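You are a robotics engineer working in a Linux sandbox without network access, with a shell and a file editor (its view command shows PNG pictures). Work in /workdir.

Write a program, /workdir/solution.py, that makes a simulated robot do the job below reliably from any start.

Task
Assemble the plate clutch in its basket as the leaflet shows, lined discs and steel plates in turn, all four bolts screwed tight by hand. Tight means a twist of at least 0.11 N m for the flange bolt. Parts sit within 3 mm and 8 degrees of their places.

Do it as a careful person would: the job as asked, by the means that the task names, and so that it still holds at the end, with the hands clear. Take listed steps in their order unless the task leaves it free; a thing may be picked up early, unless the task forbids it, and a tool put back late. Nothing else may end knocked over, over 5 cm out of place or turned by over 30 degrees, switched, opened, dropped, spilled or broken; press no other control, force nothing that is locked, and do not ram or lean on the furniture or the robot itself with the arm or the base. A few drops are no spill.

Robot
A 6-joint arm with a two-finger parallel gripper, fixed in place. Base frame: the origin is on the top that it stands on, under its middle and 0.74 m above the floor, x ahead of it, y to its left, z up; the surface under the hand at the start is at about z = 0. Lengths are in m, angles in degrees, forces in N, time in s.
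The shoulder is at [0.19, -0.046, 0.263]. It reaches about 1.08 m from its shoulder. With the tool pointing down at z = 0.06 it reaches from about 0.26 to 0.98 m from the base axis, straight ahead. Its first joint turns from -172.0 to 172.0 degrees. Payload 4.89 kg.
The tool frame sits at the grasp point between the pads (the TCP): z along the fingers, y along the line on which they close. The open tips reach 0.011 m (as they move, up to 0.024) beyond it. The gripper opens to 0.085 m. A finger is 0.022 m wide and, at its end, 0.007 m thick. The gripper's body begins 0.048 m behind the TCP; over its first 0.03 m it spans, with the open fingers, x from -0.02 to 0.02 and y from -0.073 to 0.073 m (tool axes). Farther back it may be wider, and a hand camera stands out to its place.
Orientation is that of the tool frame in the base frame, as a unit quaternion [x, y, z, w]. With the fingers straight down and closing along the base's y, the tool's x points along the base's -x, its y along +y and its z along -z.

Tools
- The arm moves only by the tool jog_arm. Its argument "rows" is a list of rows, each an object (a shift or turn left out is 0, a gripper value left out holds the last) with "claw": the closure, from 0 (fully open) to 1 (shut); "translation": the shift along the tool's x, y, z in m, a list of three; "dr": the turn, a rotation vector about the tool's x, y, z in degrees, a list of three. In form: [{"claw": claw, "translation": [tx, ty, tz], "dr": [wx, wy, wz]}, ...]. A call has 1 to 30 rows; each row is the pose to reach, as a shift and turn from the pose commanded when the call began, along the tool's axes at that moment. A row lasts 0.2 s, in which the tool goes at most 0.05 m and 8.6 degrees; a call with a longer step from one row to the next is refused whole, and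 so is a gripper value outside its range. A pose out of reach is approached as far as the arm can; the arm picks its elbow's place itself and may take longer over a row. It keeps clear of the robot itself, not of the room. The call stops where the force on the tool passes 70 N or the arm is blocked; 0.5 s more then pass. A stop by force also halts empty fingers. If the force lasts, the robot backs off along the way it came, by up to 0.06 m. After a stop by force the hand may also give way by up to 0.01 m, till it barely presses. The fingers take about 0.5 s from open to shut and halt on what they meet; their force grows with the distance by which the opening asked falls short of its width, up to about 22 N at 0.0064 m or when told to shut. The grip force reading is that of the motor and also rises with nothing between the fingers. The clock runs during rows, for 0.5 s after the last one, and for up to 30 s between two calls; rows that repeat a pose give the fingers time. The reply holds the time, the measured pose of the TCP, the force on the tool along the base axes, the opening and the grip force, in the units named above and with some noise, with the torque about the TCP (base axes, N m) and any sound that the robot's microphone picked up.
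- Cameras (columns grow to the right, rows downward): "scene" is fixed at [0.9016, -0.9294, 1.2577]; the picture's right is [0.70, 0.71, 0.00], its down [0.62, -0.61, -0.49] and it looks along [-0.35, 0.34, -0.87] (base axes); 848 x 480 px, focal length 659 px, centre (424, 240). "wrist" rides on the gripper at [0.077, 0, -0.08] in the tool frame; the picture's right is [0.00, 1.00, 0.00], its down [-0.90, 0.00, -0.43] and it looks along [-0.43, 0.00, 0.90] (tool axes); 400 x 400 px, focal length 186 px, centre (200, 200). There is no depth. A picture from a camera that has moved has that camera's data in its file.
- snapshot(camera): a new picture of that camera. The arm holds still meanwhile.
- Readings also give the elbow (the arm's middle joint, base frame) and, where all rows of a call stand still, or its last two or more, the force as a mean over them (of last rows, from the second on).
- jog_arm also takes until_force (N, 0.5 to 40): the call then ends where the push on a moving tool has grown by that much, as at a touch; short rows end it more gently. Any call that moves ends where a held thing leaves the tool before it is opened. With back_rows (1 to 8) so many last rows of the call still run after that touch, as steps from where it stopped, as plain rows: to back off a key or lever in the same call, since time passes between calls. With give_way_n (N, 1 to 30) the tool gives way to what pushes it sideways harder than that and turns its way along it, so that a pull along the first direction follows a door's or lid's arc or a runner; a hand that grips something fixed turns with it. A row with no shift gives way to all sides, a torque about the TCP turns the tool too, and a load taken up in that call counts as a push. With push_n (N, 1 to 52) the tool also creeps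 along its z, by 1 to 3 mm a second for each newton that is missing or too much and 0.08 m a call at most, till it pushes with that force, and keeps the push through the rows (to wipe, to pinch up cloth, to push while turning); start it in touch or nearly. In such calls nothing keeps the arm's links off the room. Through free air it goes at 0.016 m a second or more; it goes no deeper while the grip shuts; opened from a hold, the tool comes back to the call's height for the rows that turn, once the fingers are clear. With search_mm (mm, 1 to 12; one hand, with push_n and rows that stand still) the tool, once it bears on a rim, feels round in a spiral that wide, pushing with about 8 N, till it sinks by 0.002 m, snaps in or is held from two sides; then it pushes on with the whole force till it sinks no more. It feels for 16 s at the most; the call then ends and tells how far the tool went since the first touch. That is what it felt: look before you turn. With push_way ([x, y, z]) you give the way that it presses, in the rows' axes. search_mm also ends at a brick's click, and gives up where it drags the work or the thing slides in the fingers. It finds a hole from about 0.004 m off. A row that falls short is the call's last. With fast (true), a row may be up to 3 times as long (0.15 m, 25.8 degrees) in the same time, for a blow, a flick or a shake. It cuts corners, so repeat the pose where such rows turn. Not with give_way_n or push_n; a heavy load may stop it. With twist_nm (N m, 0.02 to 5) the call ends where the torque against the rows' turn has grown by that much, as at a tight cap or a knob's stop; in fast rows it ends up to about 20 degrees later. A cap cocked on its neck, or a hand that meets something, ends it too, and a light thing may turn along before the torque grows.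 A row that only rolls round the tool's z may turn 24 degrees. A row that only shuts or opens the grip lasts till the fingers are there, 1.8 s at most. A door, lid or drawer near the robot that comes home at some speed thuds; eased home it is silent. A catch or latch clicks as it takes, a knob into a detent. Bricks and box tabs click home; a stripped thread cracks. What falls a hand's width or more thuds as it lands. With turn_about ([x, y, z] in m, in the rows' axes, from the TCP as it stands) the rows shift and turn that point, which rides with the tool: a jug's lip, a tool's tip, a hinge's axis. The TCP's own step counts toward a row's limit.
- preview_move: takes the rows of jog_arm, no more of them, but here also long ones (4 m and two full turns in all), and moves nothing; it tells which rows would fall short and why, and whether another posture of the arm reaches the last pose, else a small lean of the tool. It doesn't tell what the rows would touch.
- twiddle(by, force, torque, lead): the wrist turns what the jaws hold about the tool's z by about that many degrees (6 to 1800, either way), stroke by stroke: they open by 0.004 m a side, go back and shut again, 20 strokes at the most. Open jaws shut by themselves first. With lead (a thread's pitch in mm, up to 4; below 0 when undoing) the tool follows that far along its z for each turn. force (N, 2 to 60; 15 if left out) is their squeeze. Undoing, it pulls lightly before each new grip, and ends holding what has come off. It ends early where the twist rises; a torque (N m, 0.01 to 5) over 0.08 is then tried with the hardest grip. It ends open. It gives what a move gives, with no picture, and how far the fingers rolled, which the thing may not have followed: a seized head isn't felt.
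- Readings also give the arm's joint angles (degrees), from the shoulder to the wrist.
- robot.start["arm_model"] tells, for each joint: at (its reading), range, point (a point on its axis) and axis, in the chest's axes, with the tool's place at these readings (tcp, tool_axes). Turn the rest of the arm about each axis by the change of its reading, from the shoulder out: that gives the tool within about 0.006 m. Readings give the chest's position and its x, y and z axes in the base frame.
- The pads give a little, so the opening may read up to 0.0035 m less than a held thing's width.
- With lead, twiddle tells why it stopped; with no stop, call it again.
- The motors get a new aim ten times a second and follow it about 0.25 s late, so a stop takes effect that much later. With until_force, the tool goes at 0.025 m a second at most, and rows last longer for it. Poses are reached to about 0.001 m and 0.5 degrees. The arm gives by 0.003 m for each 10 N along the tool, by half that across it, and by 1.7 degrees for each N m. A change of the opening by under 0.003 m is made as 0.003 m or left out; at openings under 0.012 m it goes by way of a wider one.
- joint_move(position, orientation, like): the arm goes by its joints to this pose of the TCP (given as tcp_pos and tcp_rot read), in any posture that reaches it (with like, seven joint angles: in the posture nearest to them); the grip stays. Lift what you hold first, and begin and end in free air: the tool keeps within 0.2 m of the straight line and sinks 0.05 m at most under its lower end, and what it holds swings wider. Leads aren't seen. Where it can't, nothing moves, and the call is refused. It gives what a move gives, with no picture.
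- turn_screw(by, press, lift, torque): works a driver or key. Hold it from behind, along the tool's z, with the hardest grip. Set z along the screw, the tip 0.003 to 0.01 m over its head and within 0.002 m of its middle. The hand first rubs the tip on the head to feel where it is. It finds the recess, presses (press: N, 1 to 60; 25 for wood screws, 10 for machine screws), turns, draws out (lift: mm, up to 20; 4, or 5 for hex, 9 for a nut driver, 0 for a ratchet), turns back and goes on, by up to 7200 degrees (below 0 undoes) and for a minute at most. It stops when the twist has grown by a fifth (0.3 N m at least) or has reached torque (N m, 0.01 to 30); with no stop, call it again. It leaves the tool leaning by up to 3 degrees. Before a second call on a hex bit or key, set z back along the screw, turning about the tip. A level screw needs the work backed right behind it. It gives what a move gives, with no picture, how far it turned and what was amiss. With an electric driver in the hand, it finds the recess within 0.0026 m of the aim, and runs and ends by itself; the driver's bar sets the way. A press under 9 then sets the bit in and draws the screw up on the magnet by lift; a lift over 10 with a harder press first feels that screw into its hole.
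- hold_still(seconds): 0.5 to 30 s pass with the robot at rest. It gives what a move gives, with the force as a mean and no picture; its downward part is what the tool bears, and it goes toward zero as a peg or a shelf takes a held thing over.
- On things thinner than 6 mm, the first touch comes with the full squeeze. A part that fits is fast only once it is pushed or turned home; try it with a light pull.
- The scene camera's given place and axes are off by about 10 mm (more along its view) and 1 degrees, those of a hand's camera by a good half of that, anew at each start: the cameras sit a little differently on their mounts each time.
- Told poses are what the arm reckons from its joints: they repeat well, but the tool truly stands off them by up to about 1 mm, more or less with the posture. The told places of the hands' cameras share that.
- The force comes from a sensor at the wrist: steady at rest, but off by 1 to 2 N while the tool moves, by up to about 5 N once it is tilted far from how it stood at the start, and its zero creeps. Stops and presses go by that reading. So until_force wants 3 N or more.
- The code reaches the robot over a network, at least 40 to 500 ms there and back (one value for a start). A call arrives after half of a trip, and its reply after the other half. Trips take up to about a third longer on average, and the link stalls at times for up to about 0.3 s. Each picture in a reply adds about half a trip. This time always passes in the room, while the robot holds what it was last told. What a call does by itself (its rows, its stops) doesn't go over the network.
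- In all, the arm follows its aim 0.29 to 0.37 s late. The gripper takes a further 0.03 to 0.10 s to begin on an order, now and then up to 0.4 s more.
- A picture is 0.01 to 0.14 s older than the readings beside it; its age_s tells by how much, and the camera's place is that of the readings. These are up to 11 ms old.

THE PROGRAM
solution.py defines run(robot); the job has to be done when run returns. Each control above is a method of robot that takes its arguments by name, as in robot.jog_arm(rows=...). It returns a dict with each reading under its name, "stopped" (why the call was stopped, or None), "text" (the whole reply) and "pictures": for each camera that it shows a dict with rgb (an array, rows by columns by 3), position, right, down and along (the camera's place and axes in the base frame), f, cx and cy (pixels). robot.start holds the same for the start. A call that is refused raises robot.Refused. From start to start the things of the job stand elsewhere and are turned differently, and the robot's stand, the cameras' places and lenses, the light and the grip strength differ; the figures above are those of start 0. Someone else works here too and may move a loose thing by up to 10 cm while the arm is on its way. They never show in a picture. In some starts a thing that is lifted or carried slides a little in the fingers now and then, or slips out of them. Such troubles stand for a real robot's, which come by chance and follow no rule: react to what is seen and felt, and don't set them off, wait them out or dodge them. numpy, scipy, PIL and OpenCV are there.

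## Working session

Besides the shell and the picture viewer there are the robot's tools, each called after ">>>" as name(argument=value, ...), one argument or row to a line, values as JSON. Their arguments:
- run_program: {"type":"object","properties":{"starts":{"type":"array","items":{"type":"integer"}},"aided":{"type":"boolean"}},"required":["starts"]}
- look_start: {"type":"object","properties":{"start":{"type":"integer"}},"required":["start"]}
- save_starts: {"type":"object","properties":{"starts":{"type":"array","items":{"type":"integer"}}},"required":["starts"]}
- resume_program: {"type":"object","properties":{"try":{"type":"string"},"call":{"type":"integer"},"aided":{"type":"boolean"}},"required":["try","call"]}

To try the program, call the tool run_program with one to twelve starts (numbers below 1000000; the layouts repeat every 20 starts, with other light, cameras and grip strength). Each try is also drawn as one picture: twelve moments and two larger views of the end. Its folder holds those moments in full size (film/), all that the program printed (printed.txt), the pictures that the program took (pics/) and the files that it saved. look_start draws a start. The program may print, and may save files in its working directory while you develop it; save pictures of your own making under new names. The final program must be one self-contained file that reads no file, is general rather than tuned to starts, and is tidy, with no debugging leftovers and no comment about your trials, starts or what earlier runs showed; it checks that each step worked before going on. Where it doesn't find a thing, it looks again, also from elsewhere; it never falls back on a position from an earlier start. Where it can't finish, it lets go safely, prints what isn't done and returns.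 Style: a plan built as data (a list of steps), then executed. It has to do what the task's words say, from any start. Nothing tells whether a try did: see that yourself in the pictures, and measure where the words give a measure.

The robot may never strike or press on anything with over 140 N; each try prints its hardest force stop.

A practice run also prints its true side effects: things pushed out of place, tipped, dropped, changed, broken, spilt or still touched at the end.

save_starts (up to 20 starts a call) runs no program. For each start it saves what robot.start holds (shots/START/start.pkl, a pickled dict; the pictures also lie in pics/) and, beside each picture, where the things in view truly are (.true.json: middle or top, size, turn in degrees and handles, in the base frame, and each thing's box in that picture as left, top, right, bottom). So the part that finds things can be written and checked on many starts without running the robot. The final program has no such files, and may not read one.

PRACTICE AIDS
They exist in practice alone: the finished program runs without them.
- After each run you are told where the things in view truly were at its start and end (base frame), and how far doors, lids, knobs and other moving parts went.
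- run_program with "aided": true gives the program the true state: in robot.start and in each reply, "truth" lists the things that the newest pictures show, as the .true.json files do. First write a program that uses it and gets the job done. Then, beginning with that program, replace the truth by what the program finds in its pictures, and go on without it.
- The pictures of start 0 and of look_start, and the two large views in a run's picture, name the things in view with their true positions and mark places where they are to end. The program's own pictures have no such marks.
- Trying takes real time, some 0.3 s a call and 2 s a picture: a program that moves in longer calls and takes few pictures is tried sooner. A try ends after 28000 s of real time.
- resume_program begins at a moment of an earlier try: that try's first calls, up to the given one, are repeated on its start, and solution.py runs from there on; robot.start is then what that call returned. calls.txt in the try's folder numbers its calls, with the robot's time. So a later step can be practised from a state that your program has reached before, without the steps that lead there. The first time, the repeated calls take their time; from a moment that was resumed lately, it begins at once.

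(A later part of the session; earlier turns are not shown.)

```bash
cd /workdir && wc -l src/* && cat src/g_job.py
```

```text
  141 src/a_head.py
  162 src/b_parts.py
  330 src/c_see.py
  239 src/d_arm.py
  334 src/e_bench.py
  156 src/f_grasp.py
  551 src/g_job.py
   53 src/h_plan.py
 1966 total
# ---------------------------------------------------------------- handling

@dataclass(frozen=True)
class Seat:
    """The heights of a part's middle on the way into its place, and how it is pushed in."""
    meets: float            # where it can first run into something
    caught: float           # from where on it falls home by itself
    let_go: float
    push: float = 0.0       # N, with which to feel for the way in


SEATS = {WASHER: Seat(0.069, 0.063, 0.055, 5.0), CENTRE: Seat(0.089, 0.085, 0.068, 12.0),
         DISC: Seat(0.0835, 0.0818, 0.079), PLATE: Seat(0.083, 0.081, 0.078), COVER: Seat(0.103, 0.09, 0.072, 8.0),
         PUSH_PIECE: Seat(0.085, 0.081, 0.072, 6.0), SPRING: Seat(0.1035, 0.099, 0.085, 4.0),
         BOLT: Seat(0.1015, 0.0985, 0.094, 6.0)}
PUSH_PIECE_ON_POST = Seat(0.106, 0.1025, 0.096, 6.0)
HOVER = 0.035               # how far over a grasp the last look is taken
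PROBES = [radius * heading(angle) for radius, count in ((0.0, 1), (0.001, 6), (0.002, 10))
          for angle in np.arange(0, 360, 360 / count)]     # where a level hand, whose hold is slight, tries for a hole
OVER_BASKET = 0.122         # the height at which a part waits over its place
SURVEY = ((0.03, 0.2), (-0.3, -0.1, 0.1, 0.3))      # where the camera looks down from, in the board's axes
WIDE_SURVEY = ((0.02, 0.13, 0.24), (-0.4, -0.2, 0.0, 0.2, 0.4))


@dataclass(eq=False)
class Held:
    """The part in the fingers."""
    part: object
    frame: Frame            # in the tool's frame
    hold: Hold
    taken: Frame            # where the tool stood in taking it
    failures: int = 0


class Hand:
    """Finds parts, takes them and lowers them into place."""

    def __init__(self, robot):
        self.arm = Arm(robot)
        self.eyes = Eyes(self.arm)
        self.bench, self.held = None, None
        self.stale = True           # whether the bench may have changed since it was surveyed
        self.shunned = []           # the frames of grasps that came to nothing

    def survey(self, xs, ys):
        basket = self.bench.basket
        views = [self.eyes.look_down(placed([x, y * (-1) ** k, 0], basket), 0.19, basket[YAW], OPEN)
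                 for k, x in enumerate(xs) for y in ys]
        if self.bench.top is None:
            self.bench.map_table(views)
        self.bench.refresh(views)
        self.stale = False

    def look_in(self):
        """A picture straight down into the basket."""
        self.bench.things = [thing for thing in self.bench.things if not self.bench.in_basket(thing.pose)]
        return self.eyes.look_down(self.bench.basket, 0.125, self.bench.basket[YAW], 0.05)

    def search_basket(self, part):
        basket = self.bench.basket
        views = [self.look_in()] + [self.eyes.look_down(placed([0.04, y, 0], basket), 0.14, basket[YAW])
                                    for y in (-0.05, 0.05)]
        self.bench.find_astray(part, views)

    def locate(self, part):
        """Looks for the loose parts of this kind, in more places for as long as one of them is missing."""
        if self.held:
            return
        if self.stale:
            self.survey(*SURVEY)
        if self.bench.missing(part):
            self.search_basket(part)
        if sum(thing.part is part for thing in self.bench.things) < self.bench.loose[part]:
            self.survey(*WIDE_SURVEY)

    def look_closely(self, point):
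        """Measures the parts round this point anew, from straight above and from one side."""
        basket, views = self.bench.basket, []
        aside = heading(basket[YAW] + 90.0)
        for spot in (point[:3] + 0.06 * np.sign((point - basket)[:3] @ aside) * aside, point[:3]):
            frames = [Frame.tool([*spot[:2], height] - CAMERA_OFFSET * heading(side), side)
                      for side in basket[YAW] + SIDES[::3] for height in (0.13, 0.16, 0.19)]
            option = self.choose([Option(frame, (frame.place[Z] - 0.13) / 0.03) for frame in frames], (OPEN,))
            views.append(self.eyes.look(option.frame, OPEN) if option else self.eyes.look_down(spot, 0.19, basket[YAW]))
        self.bench.refresh(views, point, 0.03)

    def choose(self, options, widths=None, floor=0.0, without=None):
        """The least awkward of the options that leaves the hand room and that the arm reaches, or None."""
        def awkward(option):
            frame = option.frame
            misses = sum(apart(frame.place, miss.place) < 0.004 and frame.angle_to(miss) < 12 for miss in self.shunned)
            turn = abs(wrap(frame.side - self.bench.basket[YAW])) if frame.tilt < 30 else 0.0
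            return option.awkward + 2 * misses + turn / 360

        solids, ranked = self.bench.solids(floor, without), []
        for cost, option in sorted(((awkward(option), option) for option in options), key=lambda pair: pair[0]):
            if sum(other <= cost for other, _ in ranked) >= 4:
                break
            if self.arm.may_reach(option.frame):
                room = clearance(option.frame, widths or (option.hold.before, option.hold.width), solids, floor)
                room = min(room, (gaps(forearm_end(option.frame), self.bench.walls) - FOREARM) / 5)
                if room > (option.hold or Hold).room:
                    ranked.append((cost + 4 * max(0.0, 1 - room / 0.0035) ** 2, option))
        ranked.sort(key=lambda pair: pair[0])
        return next((option for _, option in ranked[:8] if self.arm.reaches(option.frame)), None)

    def astray(self, part):
        """The things of this kind that are in the basket without being home."""
        return [thing for thing in self.bench.things if thing.part is part and self.bench.in_basket(thing.pose)]

    def candidates(self, part):
        """What to take next: one that is astray, or else the surest of its kind, those that lie and near ones first."""
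        bench = self.bench
        things = sorted((thing for thing in bench.things if thing.part is part), key=lambda thing: -thing.sureness)
        return self.astray(part) or sorted(things[:bench.loose[part]],
                                           key=lambda thing: (thing.upright, apart(thing.pose, bench.basket)))

    def fetch(self, part):
        """Takes a loose part of this kind so that it can go straight to its place, shifting it first if need be."""
        bench = self.bench
        if self.held and self.held.failures > 1:
            self.lay_down()
        for _ in range(4):
            if self.held:
                return
            ways = (shifting_grasps, fitting_grasps) if self.astray(part) else (fitting_grasps, shifting_grasps)
            for thing in self.candidates(part)[:1]:
                missed = any(apart(thing.pose, frame.place) < 0.06 for frame in self.shunned)
                if not self.astray(part) and (missed or bench.has_fallen(thing)):
                    self.look_closely(thing.pose)
            things = self.candidates(part)
            for grasps, thing in product(ways, things):
                option = self.choose(grasps(thing, bench.under(thing)), floor=bench.under(thing), without=thing)
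                if option:
                    self.take(thing, option)
                    if grasps is shifting_grasps:
                        self.lay_down()
                    break
            else:
                self.stale = True
                if things and part is WASHER:
                    self.slide(things[0])
                raise Trouble(f'no {part.name} is within reach' if things else f'no {part.name} is to be seen')
        if not self.held:
            raise Trouble(f'the {part.name} cannot be laid where it is easy to take')

    def way_out(self, washer, floor):
        """A path round the basket's axis to a spot where the washer can be taken, or None. Fallen parts may yield."""
        bench, shares = self.bench, np.linspace(0, 1, 25)
        radius, angle = apart(washer.pose, bench.basket), bearing(washer.pose - bench.basket)
        outs = [0.033 - radius] if bench.in_basket(washer.pose) else np.arange(-0.06, 0.061, 0.015)
        paths = [bench.basket[:3] + [(radius + share * out) * heading(angle + share * turn) for share in shares]
                 for out, turn in product(outs, np.degrees(np.arange(-0.105, 0.106, 0.015) / radius))]
        firm = bench.solids(floor + 0.001, washer, *filter(bench.has_fallen, bench.things))
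        for path in sorted(paths, key=lambda path: apart(path[0], path[-1])):
            there = Thing(WASHER, np.array([*path[-1, :2], floor + WASHER.height / 2, 0, 0, 0]))
            rooms = beside(path, firm).min(axis=1)
            if (apart(path[0], path[-1]) > 0.005 and rooms.min() > min(rooms[0], WASHER.radius) - 0.003
                    and beside(path[-1], bench.solids(floor + 0.001, washer)).min() > WASHER.radius + 0.002
                    and self.choose(washer_grasps(there, floor), (0.052, 0.038), floor, washer)):
                return path
        return None

    def slide(self, washer):
        """Slides a washer that leaves the fingers no room to a freer spot, with their shut tips pressed on it."""
        arm, floor = self.arm, self.bench.under(washer)
        path = self.way_out(washer, floor)
        option = self.choose([Option(tips_at(washer.pose[:3] + 0.001 * UP, side, 0.0, 0.0), 0.0) for side in SIDES],
                             (0.0,), floor, washer)
        if option and path is not None:
            arm.travel(option.frame.shifted(HOVER * UP), 0.0)
            arm.lower(option.frame.shifted(-0.003 * UP), 0.002, 3.0)
            arm.jog([arm.row(arm.aim.shifted(shift)) for shift in path - path[0]], push_n=4)

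    def take(self, thing, option):
        arm, part, hold, pose, frame = self.arm, thing.part, option.hold, thing.pose, option.frame
        way = -frame.axes.apply(UP) if part in (CENTRE, COVER) else UP
        arm.travel(frame.shifted(HOVER * way), hold.before)
        self.shunned.append(frame)
        self.stale = True
        if not self.bench.in_basket(pose):
            pose = self.bench.confirm(thing, self.eyes.snap())
            if pose is None:
                raise Trouble(f'the {part.name} is not where it was seen')
            frame = Frame.of(pose) * Frame.of(thing.pose).inv() * frame
        self.bench.things.remove(thing)
        if arm.lower(frame, 0.005, 4.0, way) and arm.tool.place[Z] > frame.place[Z] + 0.0012:
            raise Trouble(f'the fingers met something on the way to the {part.name}')
        if hold.brushing:
            arm.lower(frame.shifted(-0.004 * UP), 0.001, 3.0)
        arm.grip(*hold.stages)
        if hold.spread:
            arm.spread(hold.spread)
        self.held = Held(part, in_hand(part, pose, arm.tool), hold, arm.tool)
        self.check_hold()
        arm.rise()
        self.check_hold()
        self.shunned.pop()
        self.stale = False

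    def check_hold(self):
        held = self.held
        if not held.hold.held[0] <= self.arm.width <= held.hold.held[1]:
            self.abandon()
            raise Trouble(f'the fingers do not hold the {held.part.name}')

    def abandon(self):
        """Ends a doubtful hold. Unless the fingers are shut on nothing, they let go where they took the part."""
        arm, held = self.arm, self.held
        self.held, self.stale = None, True
        if arm.width > 0.003 and np.linalg.norm(arm.tool.place - held.taken.place) > 0.005:
            arm.travel(held.taken.shifted(HOVER * UP))
            arm.lower(held.taken, 0.005, 3.0)
        arm.let_go(held.hold.after)

    def measure_held(self):
        """Measures how a flat part sits in the fingers, which hide what shows the turn of the centre."""
        held, tool, view = self.held, self.arm.tool, self.eyes.snap()
        part, turning = held.part, () if held.part is CENTRE else held.part.turning
        guesses = [tool * Frame(held.frame.place, Rot.from_euler('y', swing, degrees=True) * held.frame.axes)
                   for swing in (0, 3.5, -3.5)]
        pose = max((scan(part, guess.pose, [view], 0.003, 0.001, part.turns(4.5 * len(turning), 1.5),
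                         np.arange(-0.004, 0.0091, 0.001)) for guess in guesses), key=lambda found: found[1])[0]
        level = fit(part, pose * [1, 1, 1, 1, 0, 0], [view], (X, Y, Z) + turning)
        pose = plainer(part, level, fit(part, pose, [view], (X, Y, Z, PITCH, ROLL) + turning), [view])
        if score(part, pose, [view])[0] > 0.4:
            held.frame = tool.inv() * Frame.of(pose)
        elif part in RINGS:
            self.abandon()
            raise Trouble(f'the {part.name} is not to be seen on the fingers')

    def carrying(self, poses):
        """The options of holding the part at these poses. A level hand comes best from the side away from the arm."""
        for pose, awkward in poses:
            frame = Frame.of(pose) * self.held.frame.inv()
            wrist = bearing(frame.axes.apply(-UP))
            yield Option(frame, awkward + (frame.tilt > 30) * abs(wrap(wrist - bearing(frame.place - COLUMN))) / 60,
                         self.held.hold, np.array(pose))

    def release(self):
        hold, self.held = self.held.hold, None
        self.arm.let_go(hold.after)
        self.arm.rise(0.145)

    def free_rests(self):
        """Poses for the held ring or washer on blocks that bear nothing."""
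        bench, part, lay = self.bench, self.held.part, self.held.taken * self.held.frame
        for spot in placed(RESTS[part], bench.basket) + part.height / 2 * UP:
            bare = all(apart(spot, thing.pose) > part.radius + 0.015 for thing in bench.things)
            if bare and apart(spot, COLUMN) > 0.3:
                yield from (([*spot, lay.pose[YAW] + turn, 0, 0], apart(spot, lay.place) / 0.3) for turn in SIDES)

    def free_spots(self):
        """Poses for the held part on the board, as it lay before. One that stood on its head is tipped over."""
        bench, held, lay = self.bench, self.held, self.held.taken * self.held.frame
        flat, axes, fall = isinstance(held.part, Flat), lay.axes, 0.0005
        if not flat and held.part is not SPRING and axes.apply(UP)[Z] < -0.9:
            axes, fall = Rot.from_rotvec(55 * heading(held.taken.side - 90.0), degrees=True) * axes, 0.005
        axis = axes.apply(UP)
        rest = held.part.height / 2 if flat else held.part.drop(np.degrees(np.arccos(np.clip(axis[Z], -1, 1))))
        grid = box(np.arange(0.02, 0.2, 0.02), np.arange(-0.36, 0.37, 0.02), (BOARD_TOP + rest + fall,))
        spots = placed(grid, bench.basket)
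        rooms = beside(spots, bench.solids(BOARD_TOP)).min(axis=1) - (held.part.radius if flat else 0.0)
        facing = bearing(axis) if abs(axis[Z]) < 0.9 else held.taken.side
        for (spot, room), turn in product(zip(spots, rooms), (0, 45, -45, 90, -90)):
            if room > 0.005 and apart(spot, COLUMN) > 0.33:
                yield (Frame(spot, axes).turned(bench.basket[YAW] + turn - facing).pose,
                       max(0.0, 0.04 - room) / 0.005 + apart(spot, lay.place) / 0.3 + abs(turn) / 90)

    def lay_down(self):
        """Lays the held part where there is room all round it, and looks how it came to rest."""
        arm, bench, part, hold = self.arm, self.bench, self.held.part, self.held.hold
        poses = self.free_rests() if part in RESTS else self.free_spots()
        option = self.choose(self.carrying(poses), (hold.width, hold.after), BOARD_TOP)
        if option is None:
            raise Trouble(f'there is no room to lay the {part.name} down')
        arm.travel(option.frame.shifted(0.02 * UP))
        self.check_hold()
        arm.lower(option.frame.shifted(-0.001 * UP), 0.002, 3.0)
        self.release()
        if isinstance(part, Turned):
            self.look_closely(option.pose)
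        else:
            view = self.eyes.look_down(option.pose, 0.15, bench.basket[YAW], OPEN)
            bench.refresh([view], option.pose, 0.03)

    def insert(self, spots, yaws, seat):
        """Lowers the held part into the best of these spots and lets go."""
        arm, held = self.arm, self.held
        part, wide = held.part, held.part in (CENTRE, COVER, *RINGS)
        heights = (OVER_BASKET,) if wide else np.linspace(seat.let_go, seat.caught - 0.0015, 4)
        leans = (0, -4, -8) if held.frame.tilt > 45 else (0,)       # a level hand may need its wrist a little higher
        from_foot = Frame(part.height / 2 * UP, Rot.identity())
        poses = (((Frame.of([*spot[:2], z - part.height / 2, yaw, lean, 0]) * from_foot).pose,
                  (z - heights[0]) / 0.006 + 0.1 * rank - lean / 4)
                 for (rank, spot), z, yaw, lean in product(enumerate(spots), heights, yaws, leans))
        option = self.choose(self.carrying(poses), (held.hold.width, held.hold.after), 0.082 if wide else 0.0)
        held.failures += 1 if option else 2
        if option is None:
            raise Trouble(f'the hand has no room to put the {part.name} in')

        def tool_at(z):
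            return Frame.of([*option.pose[:2], z, *option.pose[YAW:]]) * held.frame.inv()

        def height():
            return (arm.tool * held.frame).place[Z]

        arm.travel(tool_at(OVER_BASKET))
        self.check_hold()
        if isinstance(part, Flat):
            self.measure_held()
        lowest, caught = seat.let_go if wide else option.pose[Z], seat.caught
        if part in RINGS:
            lowest = max(lowest, CENTRE_RIM + 0.002 + fingertip(arm.width) - tool_at(0.0).place[Z])
            caught = max(caught, lowest + 0.0015)
        stopped = (arm.lower(tool_at(max(seat.meets + 0.003, lowest)), 0.005, 3.0)
                   or arm.lower(tool_at(lowest), 0.0013, 3.5))
        if stopped and option.frame.tilt > 30:
            for offset in PROBES:
                if height() < caught:
                    break
                arm.move(tool_at(seat.meets + 0.0015).shifted(offset))
                arm.lower(tool_at(lowest).shifted(offset), 0.0013, 5.0)
        elif stopped and seat.push and height() > (lowest + 0.003 if wide else caught):
            arm.press(seat.push, search_mm=3)
        self.check_hold()
        if height() > caught:
            raise Trouble(f'the {part.name} did not go in')
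        self.release()

    def recover(self, trouble=None):
        """Gets the hand out into free air after trouble."""
        if isinstance(trouble, Slip):
            self.held, self.stale = None, True
        self.arm.rise()
        if self.held:
            self.check_hold()


# ---------------------------------------------------------------- the clutch

THREAD_PITCH = 0.001
TIGHT = 0.11                # N m
HEAD_HIGH, HEAD_LOW = 0.0995, 0.093     # where the fingertips take a bolt that is just put in, and one that is home


class Job(Hand):
    """The steps of the plan. Each has an action and a check."""

    def __init__(self, robot):
        super().__init__(robot)
        self.centre = None          # the pose of the splined centre in the basket
        self.sprung, self.filled, self.bolted = set(), set(), set()     # posts, by their bearings

    def post(self, angle, z=0.0):
        """The pose of a part that stands on the axis of this post."""
        return np.array([*placed(POST_CIRCLE * heading(angle), self.centre)[:2], z, 0, 0, 0])

    def posts(self, but):
        return [self.post(angle) for angle in POST_BEARINGS if angle not in but]

    def find_bench(self, step):
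        self.bench = Bench(self.eyes.find_basket())

    def bench_is_known(self, step):
        return self.bench is not None

    def turn_of(self, part):
        """The yaw at which a flat part meshes: with the centre's splines and posts, or with the basket's."""
        return (self.centre if part in (PLATE, COVER) else self.bench.basket)[YAW]

    def fit_flat(self, step):
        part = step.part
        self.locate(part)
        if part in RINGS and self.astray(part):
            return self.coax(self.astray(part)[0])
        self.fetch(part)
        yaws = SIDES if part is WASHER else self.turn_of(part) + np.arange(0, 360, part.period)
        self.insert([self.centre if part is COVER else self.bench.basket], yaws, SEATS[part])

    def coax(self, ring):
        """Wiggles a ring that hangs on the splines or in the slots, with the fingertips on its face."""
        arm, basket = self.arm, self.bench.basket
        top = ring.pose[Z] + ring.part.height / 2
        frame = tips_at([*basket[:2], top], basket[YAW], 0.0, OPEN)
        arm.travel(frame.at_height(0.115), OPEN)
        arm.lower(frame.shifted(-0.003 * UP), 0.0015, 3.0)
        turn = wrap(self.turn_of(ring.part) - ring.pose[YAW], ring.part.period)
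        arm.jog([arm.row(arm.aim.turned(share * turn + wiggle)) for share, wiggle
                 in ((0.3, 0), (0.6, 0), (1, 0), (1, 3), (1, 6), (1, 2), (1, -2), (1, -6), (1, -3), (1, 0))], push_n=3)
        arm.rise(0.145)

    def washer_is_home(self, step):
        """It is seen as a true circle round the shaft, down on the basket's floor."""
        view, home = self.look_in(), self.bench.basket + [0, 0, step.height, 0, 0, 0]
        if judged(WASHER, fit(WASHER, home, [view], (X, Y), (2.0, 1.5)), [view]).sureness < 0.58:
            return False
        self.bench.fix(Thing(WASHER, home))
        return True

    def flat_is_home(self, step):
        """It is seen on the basket's axis at its height. A plate's teeth are hidden there."""
        part, view = step.part, self.look_in()
        model = part.outline if part is PLATE else part
        home = np.array([*self.bench.basket[:2], step.height, self.turn_of(part), 0, 0])
        pose = scan(model, home, [view], 0.003, 0.001, model.turns(9, 1.5), (-0.001, 0.0, 0.001))[0]
        pose = fit(model, pose, [view], (X, Y, Z) + model.turning, (2.0, 1.5))
        if judged(model, pose, [view]).sureness < 0.45 or pose[Z] > step.height + 0.003:
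            return False
        if part is CENTRE:
            home = self.centre = np.array([*pose[:2], step.height, pose[YAW], 0, 0])
        self.measure_posts(view)
        self.bench.fix(Thing(part, home))
        return True

    def measure_posts(self, view):
        """Notes which posts no longer show their dark hole in a bright ring, and measures the centre by the others."""
        if self.centre is None:
            return
        ends = {angle: around(1, POST_END, phase=angle) for angle in POST_BEARINGS}
        self.filled = set()
        for angle, edges in ends.items():
            pose = scan(Flat('post', marks=(edges,)), self.centre, [view], 0.0025, 0.0005)[0]
            hole, ring = (view.brightness(arc(radius, 0.02, at=POST_CIRCLE * heading(angle)), pose)
                          for radius in (0.001, 0.0037))
            if np.percentile(hole, 80) > np.percentile(ring, 20) - 0.25:
                self.filled.add(angle)
        if len(self.filled) < 4:
            posts = Flat('posts', marks=tuple(ends[angle] for angle in ends if angle not in self.filled))
            pose = scan(posts, self.centre, [view], 0.0005, 0.0005, np.arange(-5, 6))[0]
            pose = fit(posts, pose, [view], (X, Y, YAW), (1.5, 1.0))
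            if score(posts, pose, [view])[0] > 0.5:
                self.centre = pose

    def fit_push_piece(self, step):
        """One that is taken lying is only stood in a post, to be taken from above at the next attempt."""
        self.locate(PUSH_PIECE)
        self.fetch(PUSH_PIECE)
        if self.held.frame.tilt > 45:
            self.insert(self.posts(but=()), SIDES, PUSH_PIECE_ON_POST)
        else:
            self.insert([self.bench.basket], SIDES, SEATS[PUSH_PIECE])

    def push_piece_is_home(self, step):
        """Its dark collar hides the shaft's bright end all round, and the centre's boss shows all round the collar."""
        view, basket = self.look_in(), self.bench.basket
        collar, boss = view.brightness(arc(0.0065, 0.0705), basket), view.brightness(arc(0.0122, 0.0655), basket)
        self.measure_posts(view)
        self.bench.things += [Thing(PUSH_PIECE, self.post(angle, 0.0985)) for angle in self.filled]
        if np.percentile(collar, 85) > np.percentile(boss, 25) - 0.1:
            return False
        self.bench.fix(Thing(PUSH_PIECE, basket + [0, 0, step.height, 0, 0, 0]))
        return True

    def fit_spring(self, step):
        self.locate(SPRING)
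        self.fetch(SPRING)
        self.insert(self.posts(but=self.sprung), SIDES, SEATS[SPRING])

    def spring_is_home(self, step):
        """It is seen right down in its pocket, with the end of the post in its middle."""
        view = self.look_in()
        self.measure_posts(view)
        for angle in set(POST_BEARINGS) - self.sprung - self.filled:
            poses = [self.post(angle, step.height + rise) for rise in (0.0, 0.016, 0.027)]
            patch = Patch(view, poses[1], 'blue', 0)
            likes = [likeness(SPRING, pose, [patch], 0.0775) for pose in poses]
            if likes[0] >= max(0.4, *likes):
                self.sprung.add(angle)
                self.bench.fix(Thing(SPRING, poses[0]))
        return len(self.sprung) >= step.count

    def fit_bolt(self, step):
        """A bolt that stands in a post is screwed home. If there is none, one is put in first."""
        def stands(thing):
            return abs(thing.axis[Z]) > 0.9 and any(apart(thing.pose, post) < 0.006 for post in self.posts(but=()))

        self.locate(BOLT)
        if not self.filled - self.bolted or not all(map(stands, self.astray(BOLT))):
            self.fetch(BOLT)
            self.insert(self.posts(but=self.bolted), SIDES, SEATS[BOLT])
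            self.measure_posts(self.look_in())
        for angle in list(self.filled - self.bolted)[:1]:
            self.screw(self.post(angle))
            self.bolted.add(angle)
            self.bench.fix(Thing(BOLT, self.post(angle, step.height)))

    def bolt_is_tight(self, step):
        """It was felt to be tight, and it is seen in its post."""
        self.measure_posts(self.look_in())
        return len(self.bolted & self.filled) >= step.count

    def screw(self, post):
        """Turns the bolt in this post home, stroke by stroke, and tightens it."""
        arm, hold = self.arm, HOLDS[BOLT]

        def rolls(frame, to, step=ROW_ROLL):
            angles = np.linspace(0, to - arm.wrist, 2 + int(abs(to - arm.wrist) / step))[1:]
            return [dict(translation=arm.row(frame)['translation'], dr=[0, 0, float(angle)]) for angle in angles]

        def wind_back(tips, to):
            frame = Frame(np.array([*post[:2], tips + fingertip(hold.width)]), arm.aim.axes)
            rows = rolls(frame, to)
            opening = dict(translation=rows[0]['translation'], claw=claw(hold.after))
            arm.jog([opening] * 2 + rows + [dict(rows[-1], claw=1.0)])
            if not hold.held[0] < arm.width < 0.0195:
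                self.stale = True
                arm.grip(hold.after)
                raise Trouble('the bolt is not in its post')

        tips = HEAD_HIGH
        frame = tips_at([*post[:2], tips], self.bench.basket[YAW], 0.0, hold.width)
        arm.travel(frame.shifted(0.015 * UP), hold.before, 0.145)
        if arm.lower(frame, 0.002, 4.0):
            raise Trouble('the fingers met the head of the bolt')
        for _ in range(12):
            wind_back(tips, -WRIST_LIMIT)
            if arm.jog(rolls(arm.aim, WRIST_LIMIT), push_n=2, twist_nm=0.1):
                wind_back(tips, -100.0)
                twist = self.tighten()
                if twist > TIGHT:
                    print(f'A bolt is tightened with {twist:.2f} N m.')
                    return arm.rise(0.145)
            tips = max(HEAD_LOW, tips - 1.15 * THREAD_PITCH)
        arm.grip(hold.after)
        raise Trouble('the bolt does not get tight')

    def tighten(self):
        """Twists on till the head's corners force the jaws apart. Returns the torque that this took, or else 0."""
        arm = self.arm

        def feel(*rows):
            arm.jog(list(rows))
            return arm.reading['wrist_torque'][Z], arm.width

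        feel(*(dict(dr=[0, 0, 6.0 * k]) for k in range(1, 16)))
        twists, widths = zip(*(feel(dict(dr=[0, 0, 5.0])) for _ in range(12)))
        idle = np.mean([feel(dict(claw=claw(HOLDS[BOLT].after)))[0] for _ in range(3)])
        return np.mean(sorted(twists)[-3:]) - idle if np.ptp(widths) > 0.001 else 0.0

    def stand_clear(self):
        """Puts down whatever is still held, at worst where it was taken, and takes the hand up out of the way."""
        with suppress(Trouble):
            self.recover()
            if self.held:
                self.lay_down()
        if self.held:
            self.abandon()
        self.arm.rise(0.3)
```

```bash
cd /workdir && cat src/b_parts.py src/f_grasp.py src/h_plan.py
```

```text
# ---------------------------------------------------------------- the parts

def arc(radius, z, start=0.0, end=360.0, at=(0.0, 0.0)):
    """Edge points (place and direction) along a level arc."""
    count = max(2, round(np.radians(end - start) * np.sqrt(radius / 0.0005)))
    angle = np.radians(start + (np.arange(count) + 0.5) * (end - start) / count)
    cos, sin = np.cos(angle), np.sin(angle)
    return np.column_stack([at[0] + radius * cos, at[1] + radius * sin, 0 * cos + z, -sin, cos, 0 * cos])


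def line(start, end, count):
    """Edge points (place and direction) along a straight line."""
    start, way = np.array(start, float), np.subtract(end, start)
    places = start + np.outer((np.arange(count) + 0.5) / count, way)
    return np.hstack([places, np.tile(way / np.linalg.norm(way), (count, 1))])


def sides(inner, outer, half_width, z, count=2):
    """Both sides of a radial bar or slot."""
    return np.vstack([line((inner, y, z), (outer, y, z), count) for y in (-half_width, half_width)])


def around(count, *edges, phase=0.0):
    """Copies of the edges, evenly spaced round the axis."""
    flat = np.vstack(edges).reshape(-1, 3)
    turns = [Rot.from_euler('z', phase + 360.0 * k / count, degrees=True) for k in range(count)]
    return np.vstack([turn.apply(flat).reshape(-1, 6) for turn in turns])


@dataclass(frozen=True, eq=False)
class Flat:
    """A part that is known by the sharp edges of its upper faces."""
    name: str
    circles: tuple = ()     # (radius, z) of the edges that are the same at any turn, the outermost first
    marks: tuple = ()       # its other edges
    period: float = 360.0   # it looks the same after this turn
    bore: float = 0.0
    radius: float = 0.0
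    height: float = 0.0
    profile: tuple = ()     # (inner radius, outer radius, top) of each step, if it is not just a ring

    @cached_property
    def edges(self):
        return np.vstack([arc(*circle) for circle in self.circles] + list(self.marks))

    @cached_property
    def outline(self):
        return Flat(self.name, self.circles)

    @property
    def turning(self):
        """The entries of its pose that tell its turn: none for a plain round part."""
        return (YAW,) if self.period < 360 else ()

    def turns(self, span, step):
        return np.arange(-span, span + step / 2, step) if self.turning else (0.0,)


@dataclass(frozen=True, eq=False)
class Turned:
    """A small round part that is known by its colour and its silhouette."""
    name: str
    steps: tuple            # (bottom, top, radius) of each cylinder
    colour: str
    shade: int              # -1 if it is darker than the board, 1 if it is lighter
    pitches: tuple          # at which it can rest on a level surface

    @cached_property
    def rims(self):
        angles = np.radians(np.arange(0, 360, 22.5))
        return np.array([[(radius * np.cos(angle), radius * np.sin(angle), z) for z in ends for angle in angles]
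                         for *ends, radius in self.steps])

    @property
    def height(self):
        return 2 * self.steps[-1][1]

    @property
    def centroid(self):
        """The middle of its silhouette from the side, along its axis."""
        bottom, top, radius = np.transpose(self.steps)
        return float(np.average((bottom + top) / 2, weights=(top - bottom) * radius))

    def drop(self, pitch):
        """How far its lowest point lies under its middle."""
        return float(-placed(self.rims, [0, 0, 0, 0, pitch, 0])[..., Z].min())


def solid(x, y, half_x, half_y, top, yaw=0.0):
    """An upright block that stands on the table."""
    return np.array([x, y, top, yaw, half_x, half_y, 0.0, -1.0])


def cylinder(place, radius, top, bore=0.0):
    """An upright solid that is round, and hollow if it has a bore."""
    return np.array([place[X], place[Y], top, 0.0, 0.0, 0.0, radius, bore or -1.0])


def beside(points, solids):
    """How far each point lies beside each solid, in plan (below 0 inside)."""
    x, y, _, yaw, half_x, half_y, radius, bore = np.transpose(solids)
    dx, dy = points[..., X, None] - x, points[..., Y, None] - y
    cos, sin = np.cos(np.radians(yaw)), np.sin(np.radians(yaw))
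    u, v = abs(dx * cos + dy * sin) - half_x, abs(dy * cos - dx * sin) - half_y
    outside = np.hypot(np.maximum(u, 0), np.maximum(v, 0)) + np.minimum(np.maximum(u, v), 0) - radius
    return np.maximum(outside, bore - np.hypot(dx, dy))


def gaps(points, solids):
    """How far each point is from the nearest solid (below 0 inside)."""
    level, above = beside(points, solids), points[..., Z, None] - solids[:, Z]
    return (np.hypot(np.maximum(level, 0), np.maximum(above, 0)) + np.minimum(np.maximum(level, above), 0)).min(axis=-1)


# The board and its fittings, measured from the basket's axis along the board's edges.
BOARD_TOP = 0.012
BOARD = solid(0.075, 0.0, 0.17, 0.43, BOARD_TOP)
STANDS = [(x, y) for x in (-0.01, 0.16) for y in (-0.355, -0.211, 0.211, 0.355) if x < 0 or y < 0.3]
STAND_TOP = 0.024
RIDGE = solid(0.2, 0.035, 0.024, 0.004, 0.02)
POST_CIRCLE, BASKET_FLOOR, SHAFT_TOP, CENTRE_RIM = 0.0265, 0.0455, 0.0677, 0.074
POST_BEARINGS = (135.0, 225.0, 45.0, 315.0)     # those come first that a level hand gets at worst
LEDGES = [BOARD, solid(0, 0, 0.074, 0.074, 0.022), solid(0.026, 0.11, 0.093, 0.011, 0.027),
          solid(0.2, 0.105, 0.012, 0.012, 0.0265), cylinder((0, 0), 0.067, BASKET_FLOOR),
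          cylinder((0, 0), 0.0105, SHAFT_TOP), cylinder((0, 0), 0.067, 0.081, 0.0625)]
FITTINGS = (LEDGES[1:] + [RIDGE, cylinder((0, 0), 0.074, 0.044)]
            + [cylinder((x, -0.11), 0.0045, 0.022) for x in (-0.067, -0.019, 0.029, 0.077)]
            + [solid(*(0.052 * heading(angle))[:2] + stand, 0.014, 0.0055, STAND_TOP, angle)
               for stand in STANDS for angle in (60, 180, 300)])

POST_END = np.vstack([arc(radius, 0.02, at=(POST_CIRCLE, 0)) for radius in (0.0027, 0.00465)])
BASKET = Flat('basket', ((0.008, SHAFT_TOP), (0.003, SHAFT_TOP)),
              (around(8, arc(0.063, 0.08, 9, 36), arc(0.0664, 0.08, 9, 36), arc(0.0035, BASKET_FLOOR, at=(0.04, 0))),),
              45.0)
WASHER = Flat('centre washer', ((0.019, 0.0), (0.011, 0.0)), bore=0.011, radius=0.019, height=0.002)
CENTRE = Flat('splined centre', ((0.0598, -0.0164), (0.042, 0.0057), (0.039, 0.0057), (0.0136, -0.0025)),
              (around(4, POST_END, phase=45.0),), 90.0, radius=0.06, height=0.04,
              profile=((0, 0.06, -0.016), (0.039, 0.0455, 0.006), (0, 0.0136, -0.0025)))
DISC = Flat('lined disc', ((0.0464, 0.0005),),
            (around(24, sides(0.05, 0.056, 0.0011, 0.001, 1)),
             around(8, arc(0.06, 0.0005, 8, 37), sides(0.061, 0.066, 0.006, 0.0005),
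                    line((0.066, -0.005, 0.0005), (0.066, 0.005, 0.0005), 3))),
            45.0, bore=0.0464, radius=0.0665, height=0.003)
PLATE = Flat('steel plate', ((0.0597, 0.0003),),
             (around(20, arc(0.0455, 0.0, -3, 3), arc(0.0425, 0.0, 6, 12), sides(0.043, 0.045, 0.0033, 0.0, 1)),),
             18.0, bore=0.0425, radius=0.06, height=0.002)
COVER = Flat('spring cover', ((0.0598, -0.001), (0.0496, 0.0045), (0.0105, 0.014), (0.005, 0.014)),
             (around(4, arc(0.0085, 0.0045, at=(POST_CIRCLE, 0)), phase=45.0),
              around(4, sides(0.017, 0.044, 0.0013, 0.006, 5))),
             90.0, radius=0.06, height=0.029, profile=((0, 0.06, -0.001), (0, 0.05, 0.006), (0, 0.0105, 0.0145)))
PUSH_PIECE = Turned('push piece', ((-0.0175, -0.0055, 0.00275), (-0.0055, -0.0025, 0.009), (-0.0025, 0.0175, 0.005)),
                    'grey', -1, (0.0, 103.0, 63.0, 180.0))
SPRING = Turned('spring', ((-0.015, 0.015, 0.008),), 'blue', 0, (0.0, 90.0))
BOLT = Turned('flange bolt', ((-0.013, 0.001, 0.003), (0.001, 0.003, 0.009), (0.003, 0.013, 0.007)),
              'grey', 1, (0.0, 106.0, 67.0, 180.0))
WHOLE_CLUTCH = Turned('clutch', ((0.03, 0.082, 0.068), (0.082, 0.108, 0.036)), 'grey', 0, ())
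RINGS = (DISC, PLATE)
KIT = {WASHER: 1, CENTRE: 1, DISC: 4, PLATE: 3, PUSH_PIECE: 1, COVER: 1, SPRING: 4, BOLT: 4}
RESTS = {WASHER: [RIDGE[:3]], **{part: [(*stand, STAND_TOP) for stand in STANDS] for part in RINGS}}
SOCKETS = {BOLT: [(x, 0.11, 0.026) for x in (-0.047, 0.001, 0.049, 0.097)], PUSH_PIECE: [(0.2, 0.105, 0.032)]}


# ---------------------------------------------------------------- ways to take a part

@dataclass(frozen=True)
class Hold:
    """The openings of the fingers in taking a part."""
    before: float
    stages: tuple           # asked in turn, so that the fingers close gently
    held: tuple             # the least and the most that is then read
    after: float            # lets it go
    spread: float = None    # asked last, with the fingertips kept at one height
    brushing: bool = False  # the fingers feel for the floor before they close
    room: float = 0.0003    # the least that the hand needs round it

    @property
    def width(self):
        return min(OPEN, round(sum(self.held) / 2, 4))


@dataclass(frozen=True, eq=False)
class Option:
    """A frame of the tool that would do, and how awkward it is."""
    frame: Frame
    awkward: float
    hold: Hold = None
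    pose: np.ndarray = None     # where the part is then


# The rings are taken from inside by opening the fingers, whose reading then hardly tells whether they hold one.
HOLDS = {WASHER: Hold(0.047, (0.03,), (0.034, 0.041), 0.048),
         CENTRE: Hold(0.038, (0.03, 0.0), (0.024, 0.031), 0.036),
         DISC: Hold(0.066, (0.085,), (0.083, 0.09), 0.074),
         PLATE: Hold(0.06, (0.066,), (0.075, 0.083), 0.064, 0.078),
         COVER: Hold(0.036, (0.024, 0.0), (0.019, 0.025), 0.032),
         PUSH_PIECE: Hold(0.02, (0.012, 0.008, 0.0), (0.008, 0.0115), 0.018),
         SPRING: Hold(0.026, (0.018, 0.0), (0.0135, 0.018), 0.023),
         BOLT: Hold(0.023, (0.014, 0.0), (0.0118, 0.016), 0.021)}
CORNER_HOLD = Hold(0.045, (0.0405, 0.0365, 0.031), (0.034, 0.041), 0.048, brushing=True, room=0.002)
TCP_OVER_MIDDLE = {CENTRE: 0.012, DISC: 0.0063, PLATE: 0.0128, COVER: 0.03,
                   PUSH_PIECE: 0.0235, SPRING: 0.0234, BOLT: 0.029}
PADS_BEGIN = {PUSH_PIECE: -0.0005, SPRING: -0.003, BOLT: 0.0045}    # along the axis of one that lies
SIDES = np.arange(0.0, 360.0, 15.0)
SKIM = 0.0005               # the fingertips keep this far over the floor


def tips_at(point, side, lean, width):
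    """The tool frame that has the middle of its fingertips at the point."""
    frame = Frame.tool(point, side, lean)
    return frame.shifted(-frame.axes.apply([0, 0, fingertip(width)]))


def skimming(frame, width, floor):
    """The frame moved along the fingers till their lowest corner just clears the floor."""
    lowest = frame.apply(box((-0.011, 0.011), (0.0,), (fingertip(width),)))[:, Z].min()
    way = frame.axes.apply(UP)
    return frame.shifted(way * (floor + SKIM - lowest) / way[Z])


def off_floor(frame, width, floor):
    """The frame, drawn back if the fingertips would meet the floor."""
    return max(frame, skimming(frame, width, floor), key=lambda tool: tool.place[Z])


def washer_grasps(thing, floor):
    """It is pinched across a level diameter. One that lies flat is too thin for the rounded ends of the fingers, but
    the corners of leaning fingers get hold of it."""
    pose, axis, hold, sides = thing.pose, thing.axis, HOLDS[WASHER], range(0, 360, 5)
    if pose[Z] > floor + 0.004:
        for side, lean, shift in product(sides, (0, 12, -12, 24, -24, 36, -36), (0, 0.005, -0.005)):
            frame = tips_at(pose[:3] + shift * heading(side) - 0.007 * UP, side, lean, hold.width)
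            slope, skew = np.degrees(np.arcsin([axis @ heading(side), axis @ heading(side + 90)]))
            if -33 < lean - slope < 20 and abs(skew) < 14:
                yield Option(off_floor(frame, hold.width, floor),
                             (abs(lean) + abs(lean - slope)) / 24 + abs(shift) / 0.005 + abs(skew) / 6, hold)
    else:
        for side, lean, shift in product(sides, (-45, -52), (0.002, 0.0005, 0.0035)):
            frame = Frame.tool([*pose[:2], floor + SKIM] + shift * heading(side), side, lean)
            yield Option(frame.shifted(-frame.axes.apply([-0.011, 0, fingertip(hold.width)])),
                         abs(lean + 45) / 14 + abs(shift - 0.002) / 0.003, CORNER_HOLD)


def fitting_grasps(thing, floor):
    """The grasps from which a part can go straight to its place."""
    part, pose, hold = thing.part, thing.pose, HOLDS[thing.part]
    if part is WASHER:
        yield from washer_grasps(thing, floor)
    elif isinstance(part, Flat):
        for side in SIDES[::6] if part is CENTRE else SIDES:
            yield Option(Frame.of(pose) * Frame.tool(TCP_OVER_MIDDLE[part] * UP, side), 0.0, hold)
    elif thing.upright:
        for side, lean, shift in product(SIDES, (0, 15, -15, 25, -25), (0, 0.005, -0.005)):
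            height = TCP_OVER_MIDDLE[part] - fingertip(hold.width) + 0.007 * np.sin(np.radians(abs(lean)))
            yield Option(tips_at(pose[:3] + height * UP + shift * heading(side), side, lean, hold.width),
                         abs(lean) / 15 + abs(shift) / 0.005, hold)
    elif thing.axis[Z] > -0.9:
        for end, twist, lean in product((1, -1) if part is SPRING else (1,), (0, 8, -8), (8, 0)):
            axis = end * thing.axis
            slope = -np.degrees(np.arcsin(axis[Z]))
            begin = pose[:3] + axis * (PADS_BEGIN[part] + 0.006 * np.sin(np.radians(abs(slope - lean))))
            frame = Frame.tool(begin, bearing(axis) + twist, lean)
            if slope - lean < 13:
                yield Option(skimming(frame.shifted(frame.axes.apply([0.011, 0, 0])), hold.width, floor),
                             abs(twist) / 8 + abs(lean - np.clip(slope + 8, 0, 8)) / 8, hold)


def shifting_grasps(thing, floor):
    """The grasps that only serve to lay a part down at a better spot."""
    part, pose = thing.part, thing.pose
    if part in RINGS:
        hold = Hold(0.034, (0.02, 0.0), (0.011, 0.021), 0.03)
        for angle, turn, lean in product(SIDES, (90, -90), (0, 20, -20, 27, -27)):
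            tips = placed((part.bore + 0.06) / 2 * heading(angle) - 0.006 * UP, pose)
            frame = tips_at(tips, pose[YAW] + angle + turn, lean, hold.width)
            yield Option(off_floor(frame, hold.width, floor), abs(lean) / 15, hold)
    elif isinstance(part, Turned) and not thing.upright:
        rims = placed(part.rims, pose) - pose[:3]
        highest = pose[Z] + rims[..., Z].max() - 0.0035 - floor
        for turn, lean, shift in product(SIDES, (0, 15, -15, 25, -25), (0, 0.006, -0.006)):
            ahead, aside = heading(pose[YAW] + turn), heading(pose[YAW] + turn + 90.0)
            across = rims @ aside
            size = round(float(np.ptp(across)), 3)
            hold = Hold(size + 0.006, (size, 0.0), (0.005, size + 0.003), size + 0.007)
            middle = pose[:3] + (across.max() + across.min()) / 2 * aside
            frame = Frame.tool(middle + shift * ahead, bearing(ahead), lean)
            awkward = abs(lean) / 10 + abs(shift) / 0.006 + abs(wrap(turn, 90.0)) / 15
            for rise in np.arange(0.0, max(0.001, highest - 0.011 * np.sin(np.radians(abs(lean)))), 0.0025):
                yield Option(skimming(frame, hold.width, floor + rise), awkward + rise / 0.003, hold)


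def clearance(frame, widths, solids, floor):
    """How near the hand comes to the solids, up to 0.01 m; below 0 if it meets them or the floor."""
    points = frame.apply(np.vstack([hand_points(width) for width in widths]))
    if points[:, Z].min() < floor + 0.0002:
        return -1.0
    solids = solids[(beside(frame.place, solids) < 0.35) & (solids[:, Z] > points[:, Z].min() - 0.01)]
    rooms = [0.01]
    for layer in np.array_split(points[np.argsort(points[:, Z])], 8):
        middle = layer.mean(axis=0)
        near = ((solids[:, Z] > layer[0, Z] - 0.01)
                & (beside(middle, solids) < np.linalg.norm(layer - middle, axis=1).max() + 0.01))
        if near.any():
            rooms.append(gaps(layer, solids[near]).min())
    return float(min(rooms))


def in_hand(part, pose, tool):
    """A part's frame in the tool's, once the fingers have drawn what they grip to their middle."""
    frame = tool.inv() * Frame.of(pose)
    if isinstance(part, Flat):
        return frame if abs(frame.place[Y]) > 0.01 else frame.shifted([0, -frame.place[Y], 0])
    x, y, z = frame.axes.apply(UP)
    if abs(y) > 0.3:
        return frame
    x, z = (-x, -z) if part is SPRING and x < z else (x, z)
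    return Frame(frame.place * [1, 0, 1], Rot.from_euler('y', np.arctan2(x, z)))


# ---------------------------------------------------------------- the plan

@dataclass(frozen=True)
class Step:
    name: str
    action: object
    check: object
    part: object = None
    height: float = 0.0     # of the part's middle when it is home
    count: int = 1          # how many parts of its kind are home after the step


PLAN = [
    Step('find the basket', Job.find_bench, Job.bench_is_known),
    Step('centre washer', Job.fit_flat, Job.washer_is_home, WASHER, 0.047),
    Step('splined centre', Job.fit_flat, Job.flat_is_home, CENTRE, 0.068),
    *[Step(f'{part.name} {1 + k // 2}', Job.fit_flat, Job.flat_is_home, part, 0.0535 + 0.0023 * k, 1 + k // 2)
      for k, part in enumerate([DISC, PLATE] * 3 + [DISC])],
    Step('push piece', Job.fit_push_piece, Job.push_piece_is_home, PUSH_PIECE, 0.073),
    Step('spring cover', Job.fit_flat, Job.flat_is_home, COVER, 0.073),
    *[Step(f'spring {1 + k}', Job.fit_spring, Job.spring_is_home, SPRING, 0.076, 1 + k) for k in range(4)],
    *[Step(f'flange bolt {1 + k}', Job.fit_bolt, Job.bolt_is_tight, BOLT, 0.088, 1 + k) for k in range(4)],
]
ATTEMPTS = 10


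def perform(job, step, troubles):
    """Tries a step until its check is passed. Returns whether it was."""
    def attempt(action, *arguments):
        try:
            return action(job, *arguments)
        except troubles as trouble:
            print(f'{step.name}: {trouble}')
            with suppress(*troubles):
                job.recover(trouble)

    for _ in range(ATTEMPTS):
        attempt(step.action, step)
        if job.held is None and attempt(step.check, step):
            return True
    return False


def run(robot):
    job, troubles = Job(robot), (Trouble, robot.Refused)
    left = list(PLAN)
    while left and perform(job, left[0], troubles):
        left.pop(0)
    try:
        job.stand_clear()
    except troubles as trouble:
        print(f'standing clear: {trouble}')
    print('Not done: ' + ', '.join(step.name for step in left) if left else 'The clutch is assembled.')
```

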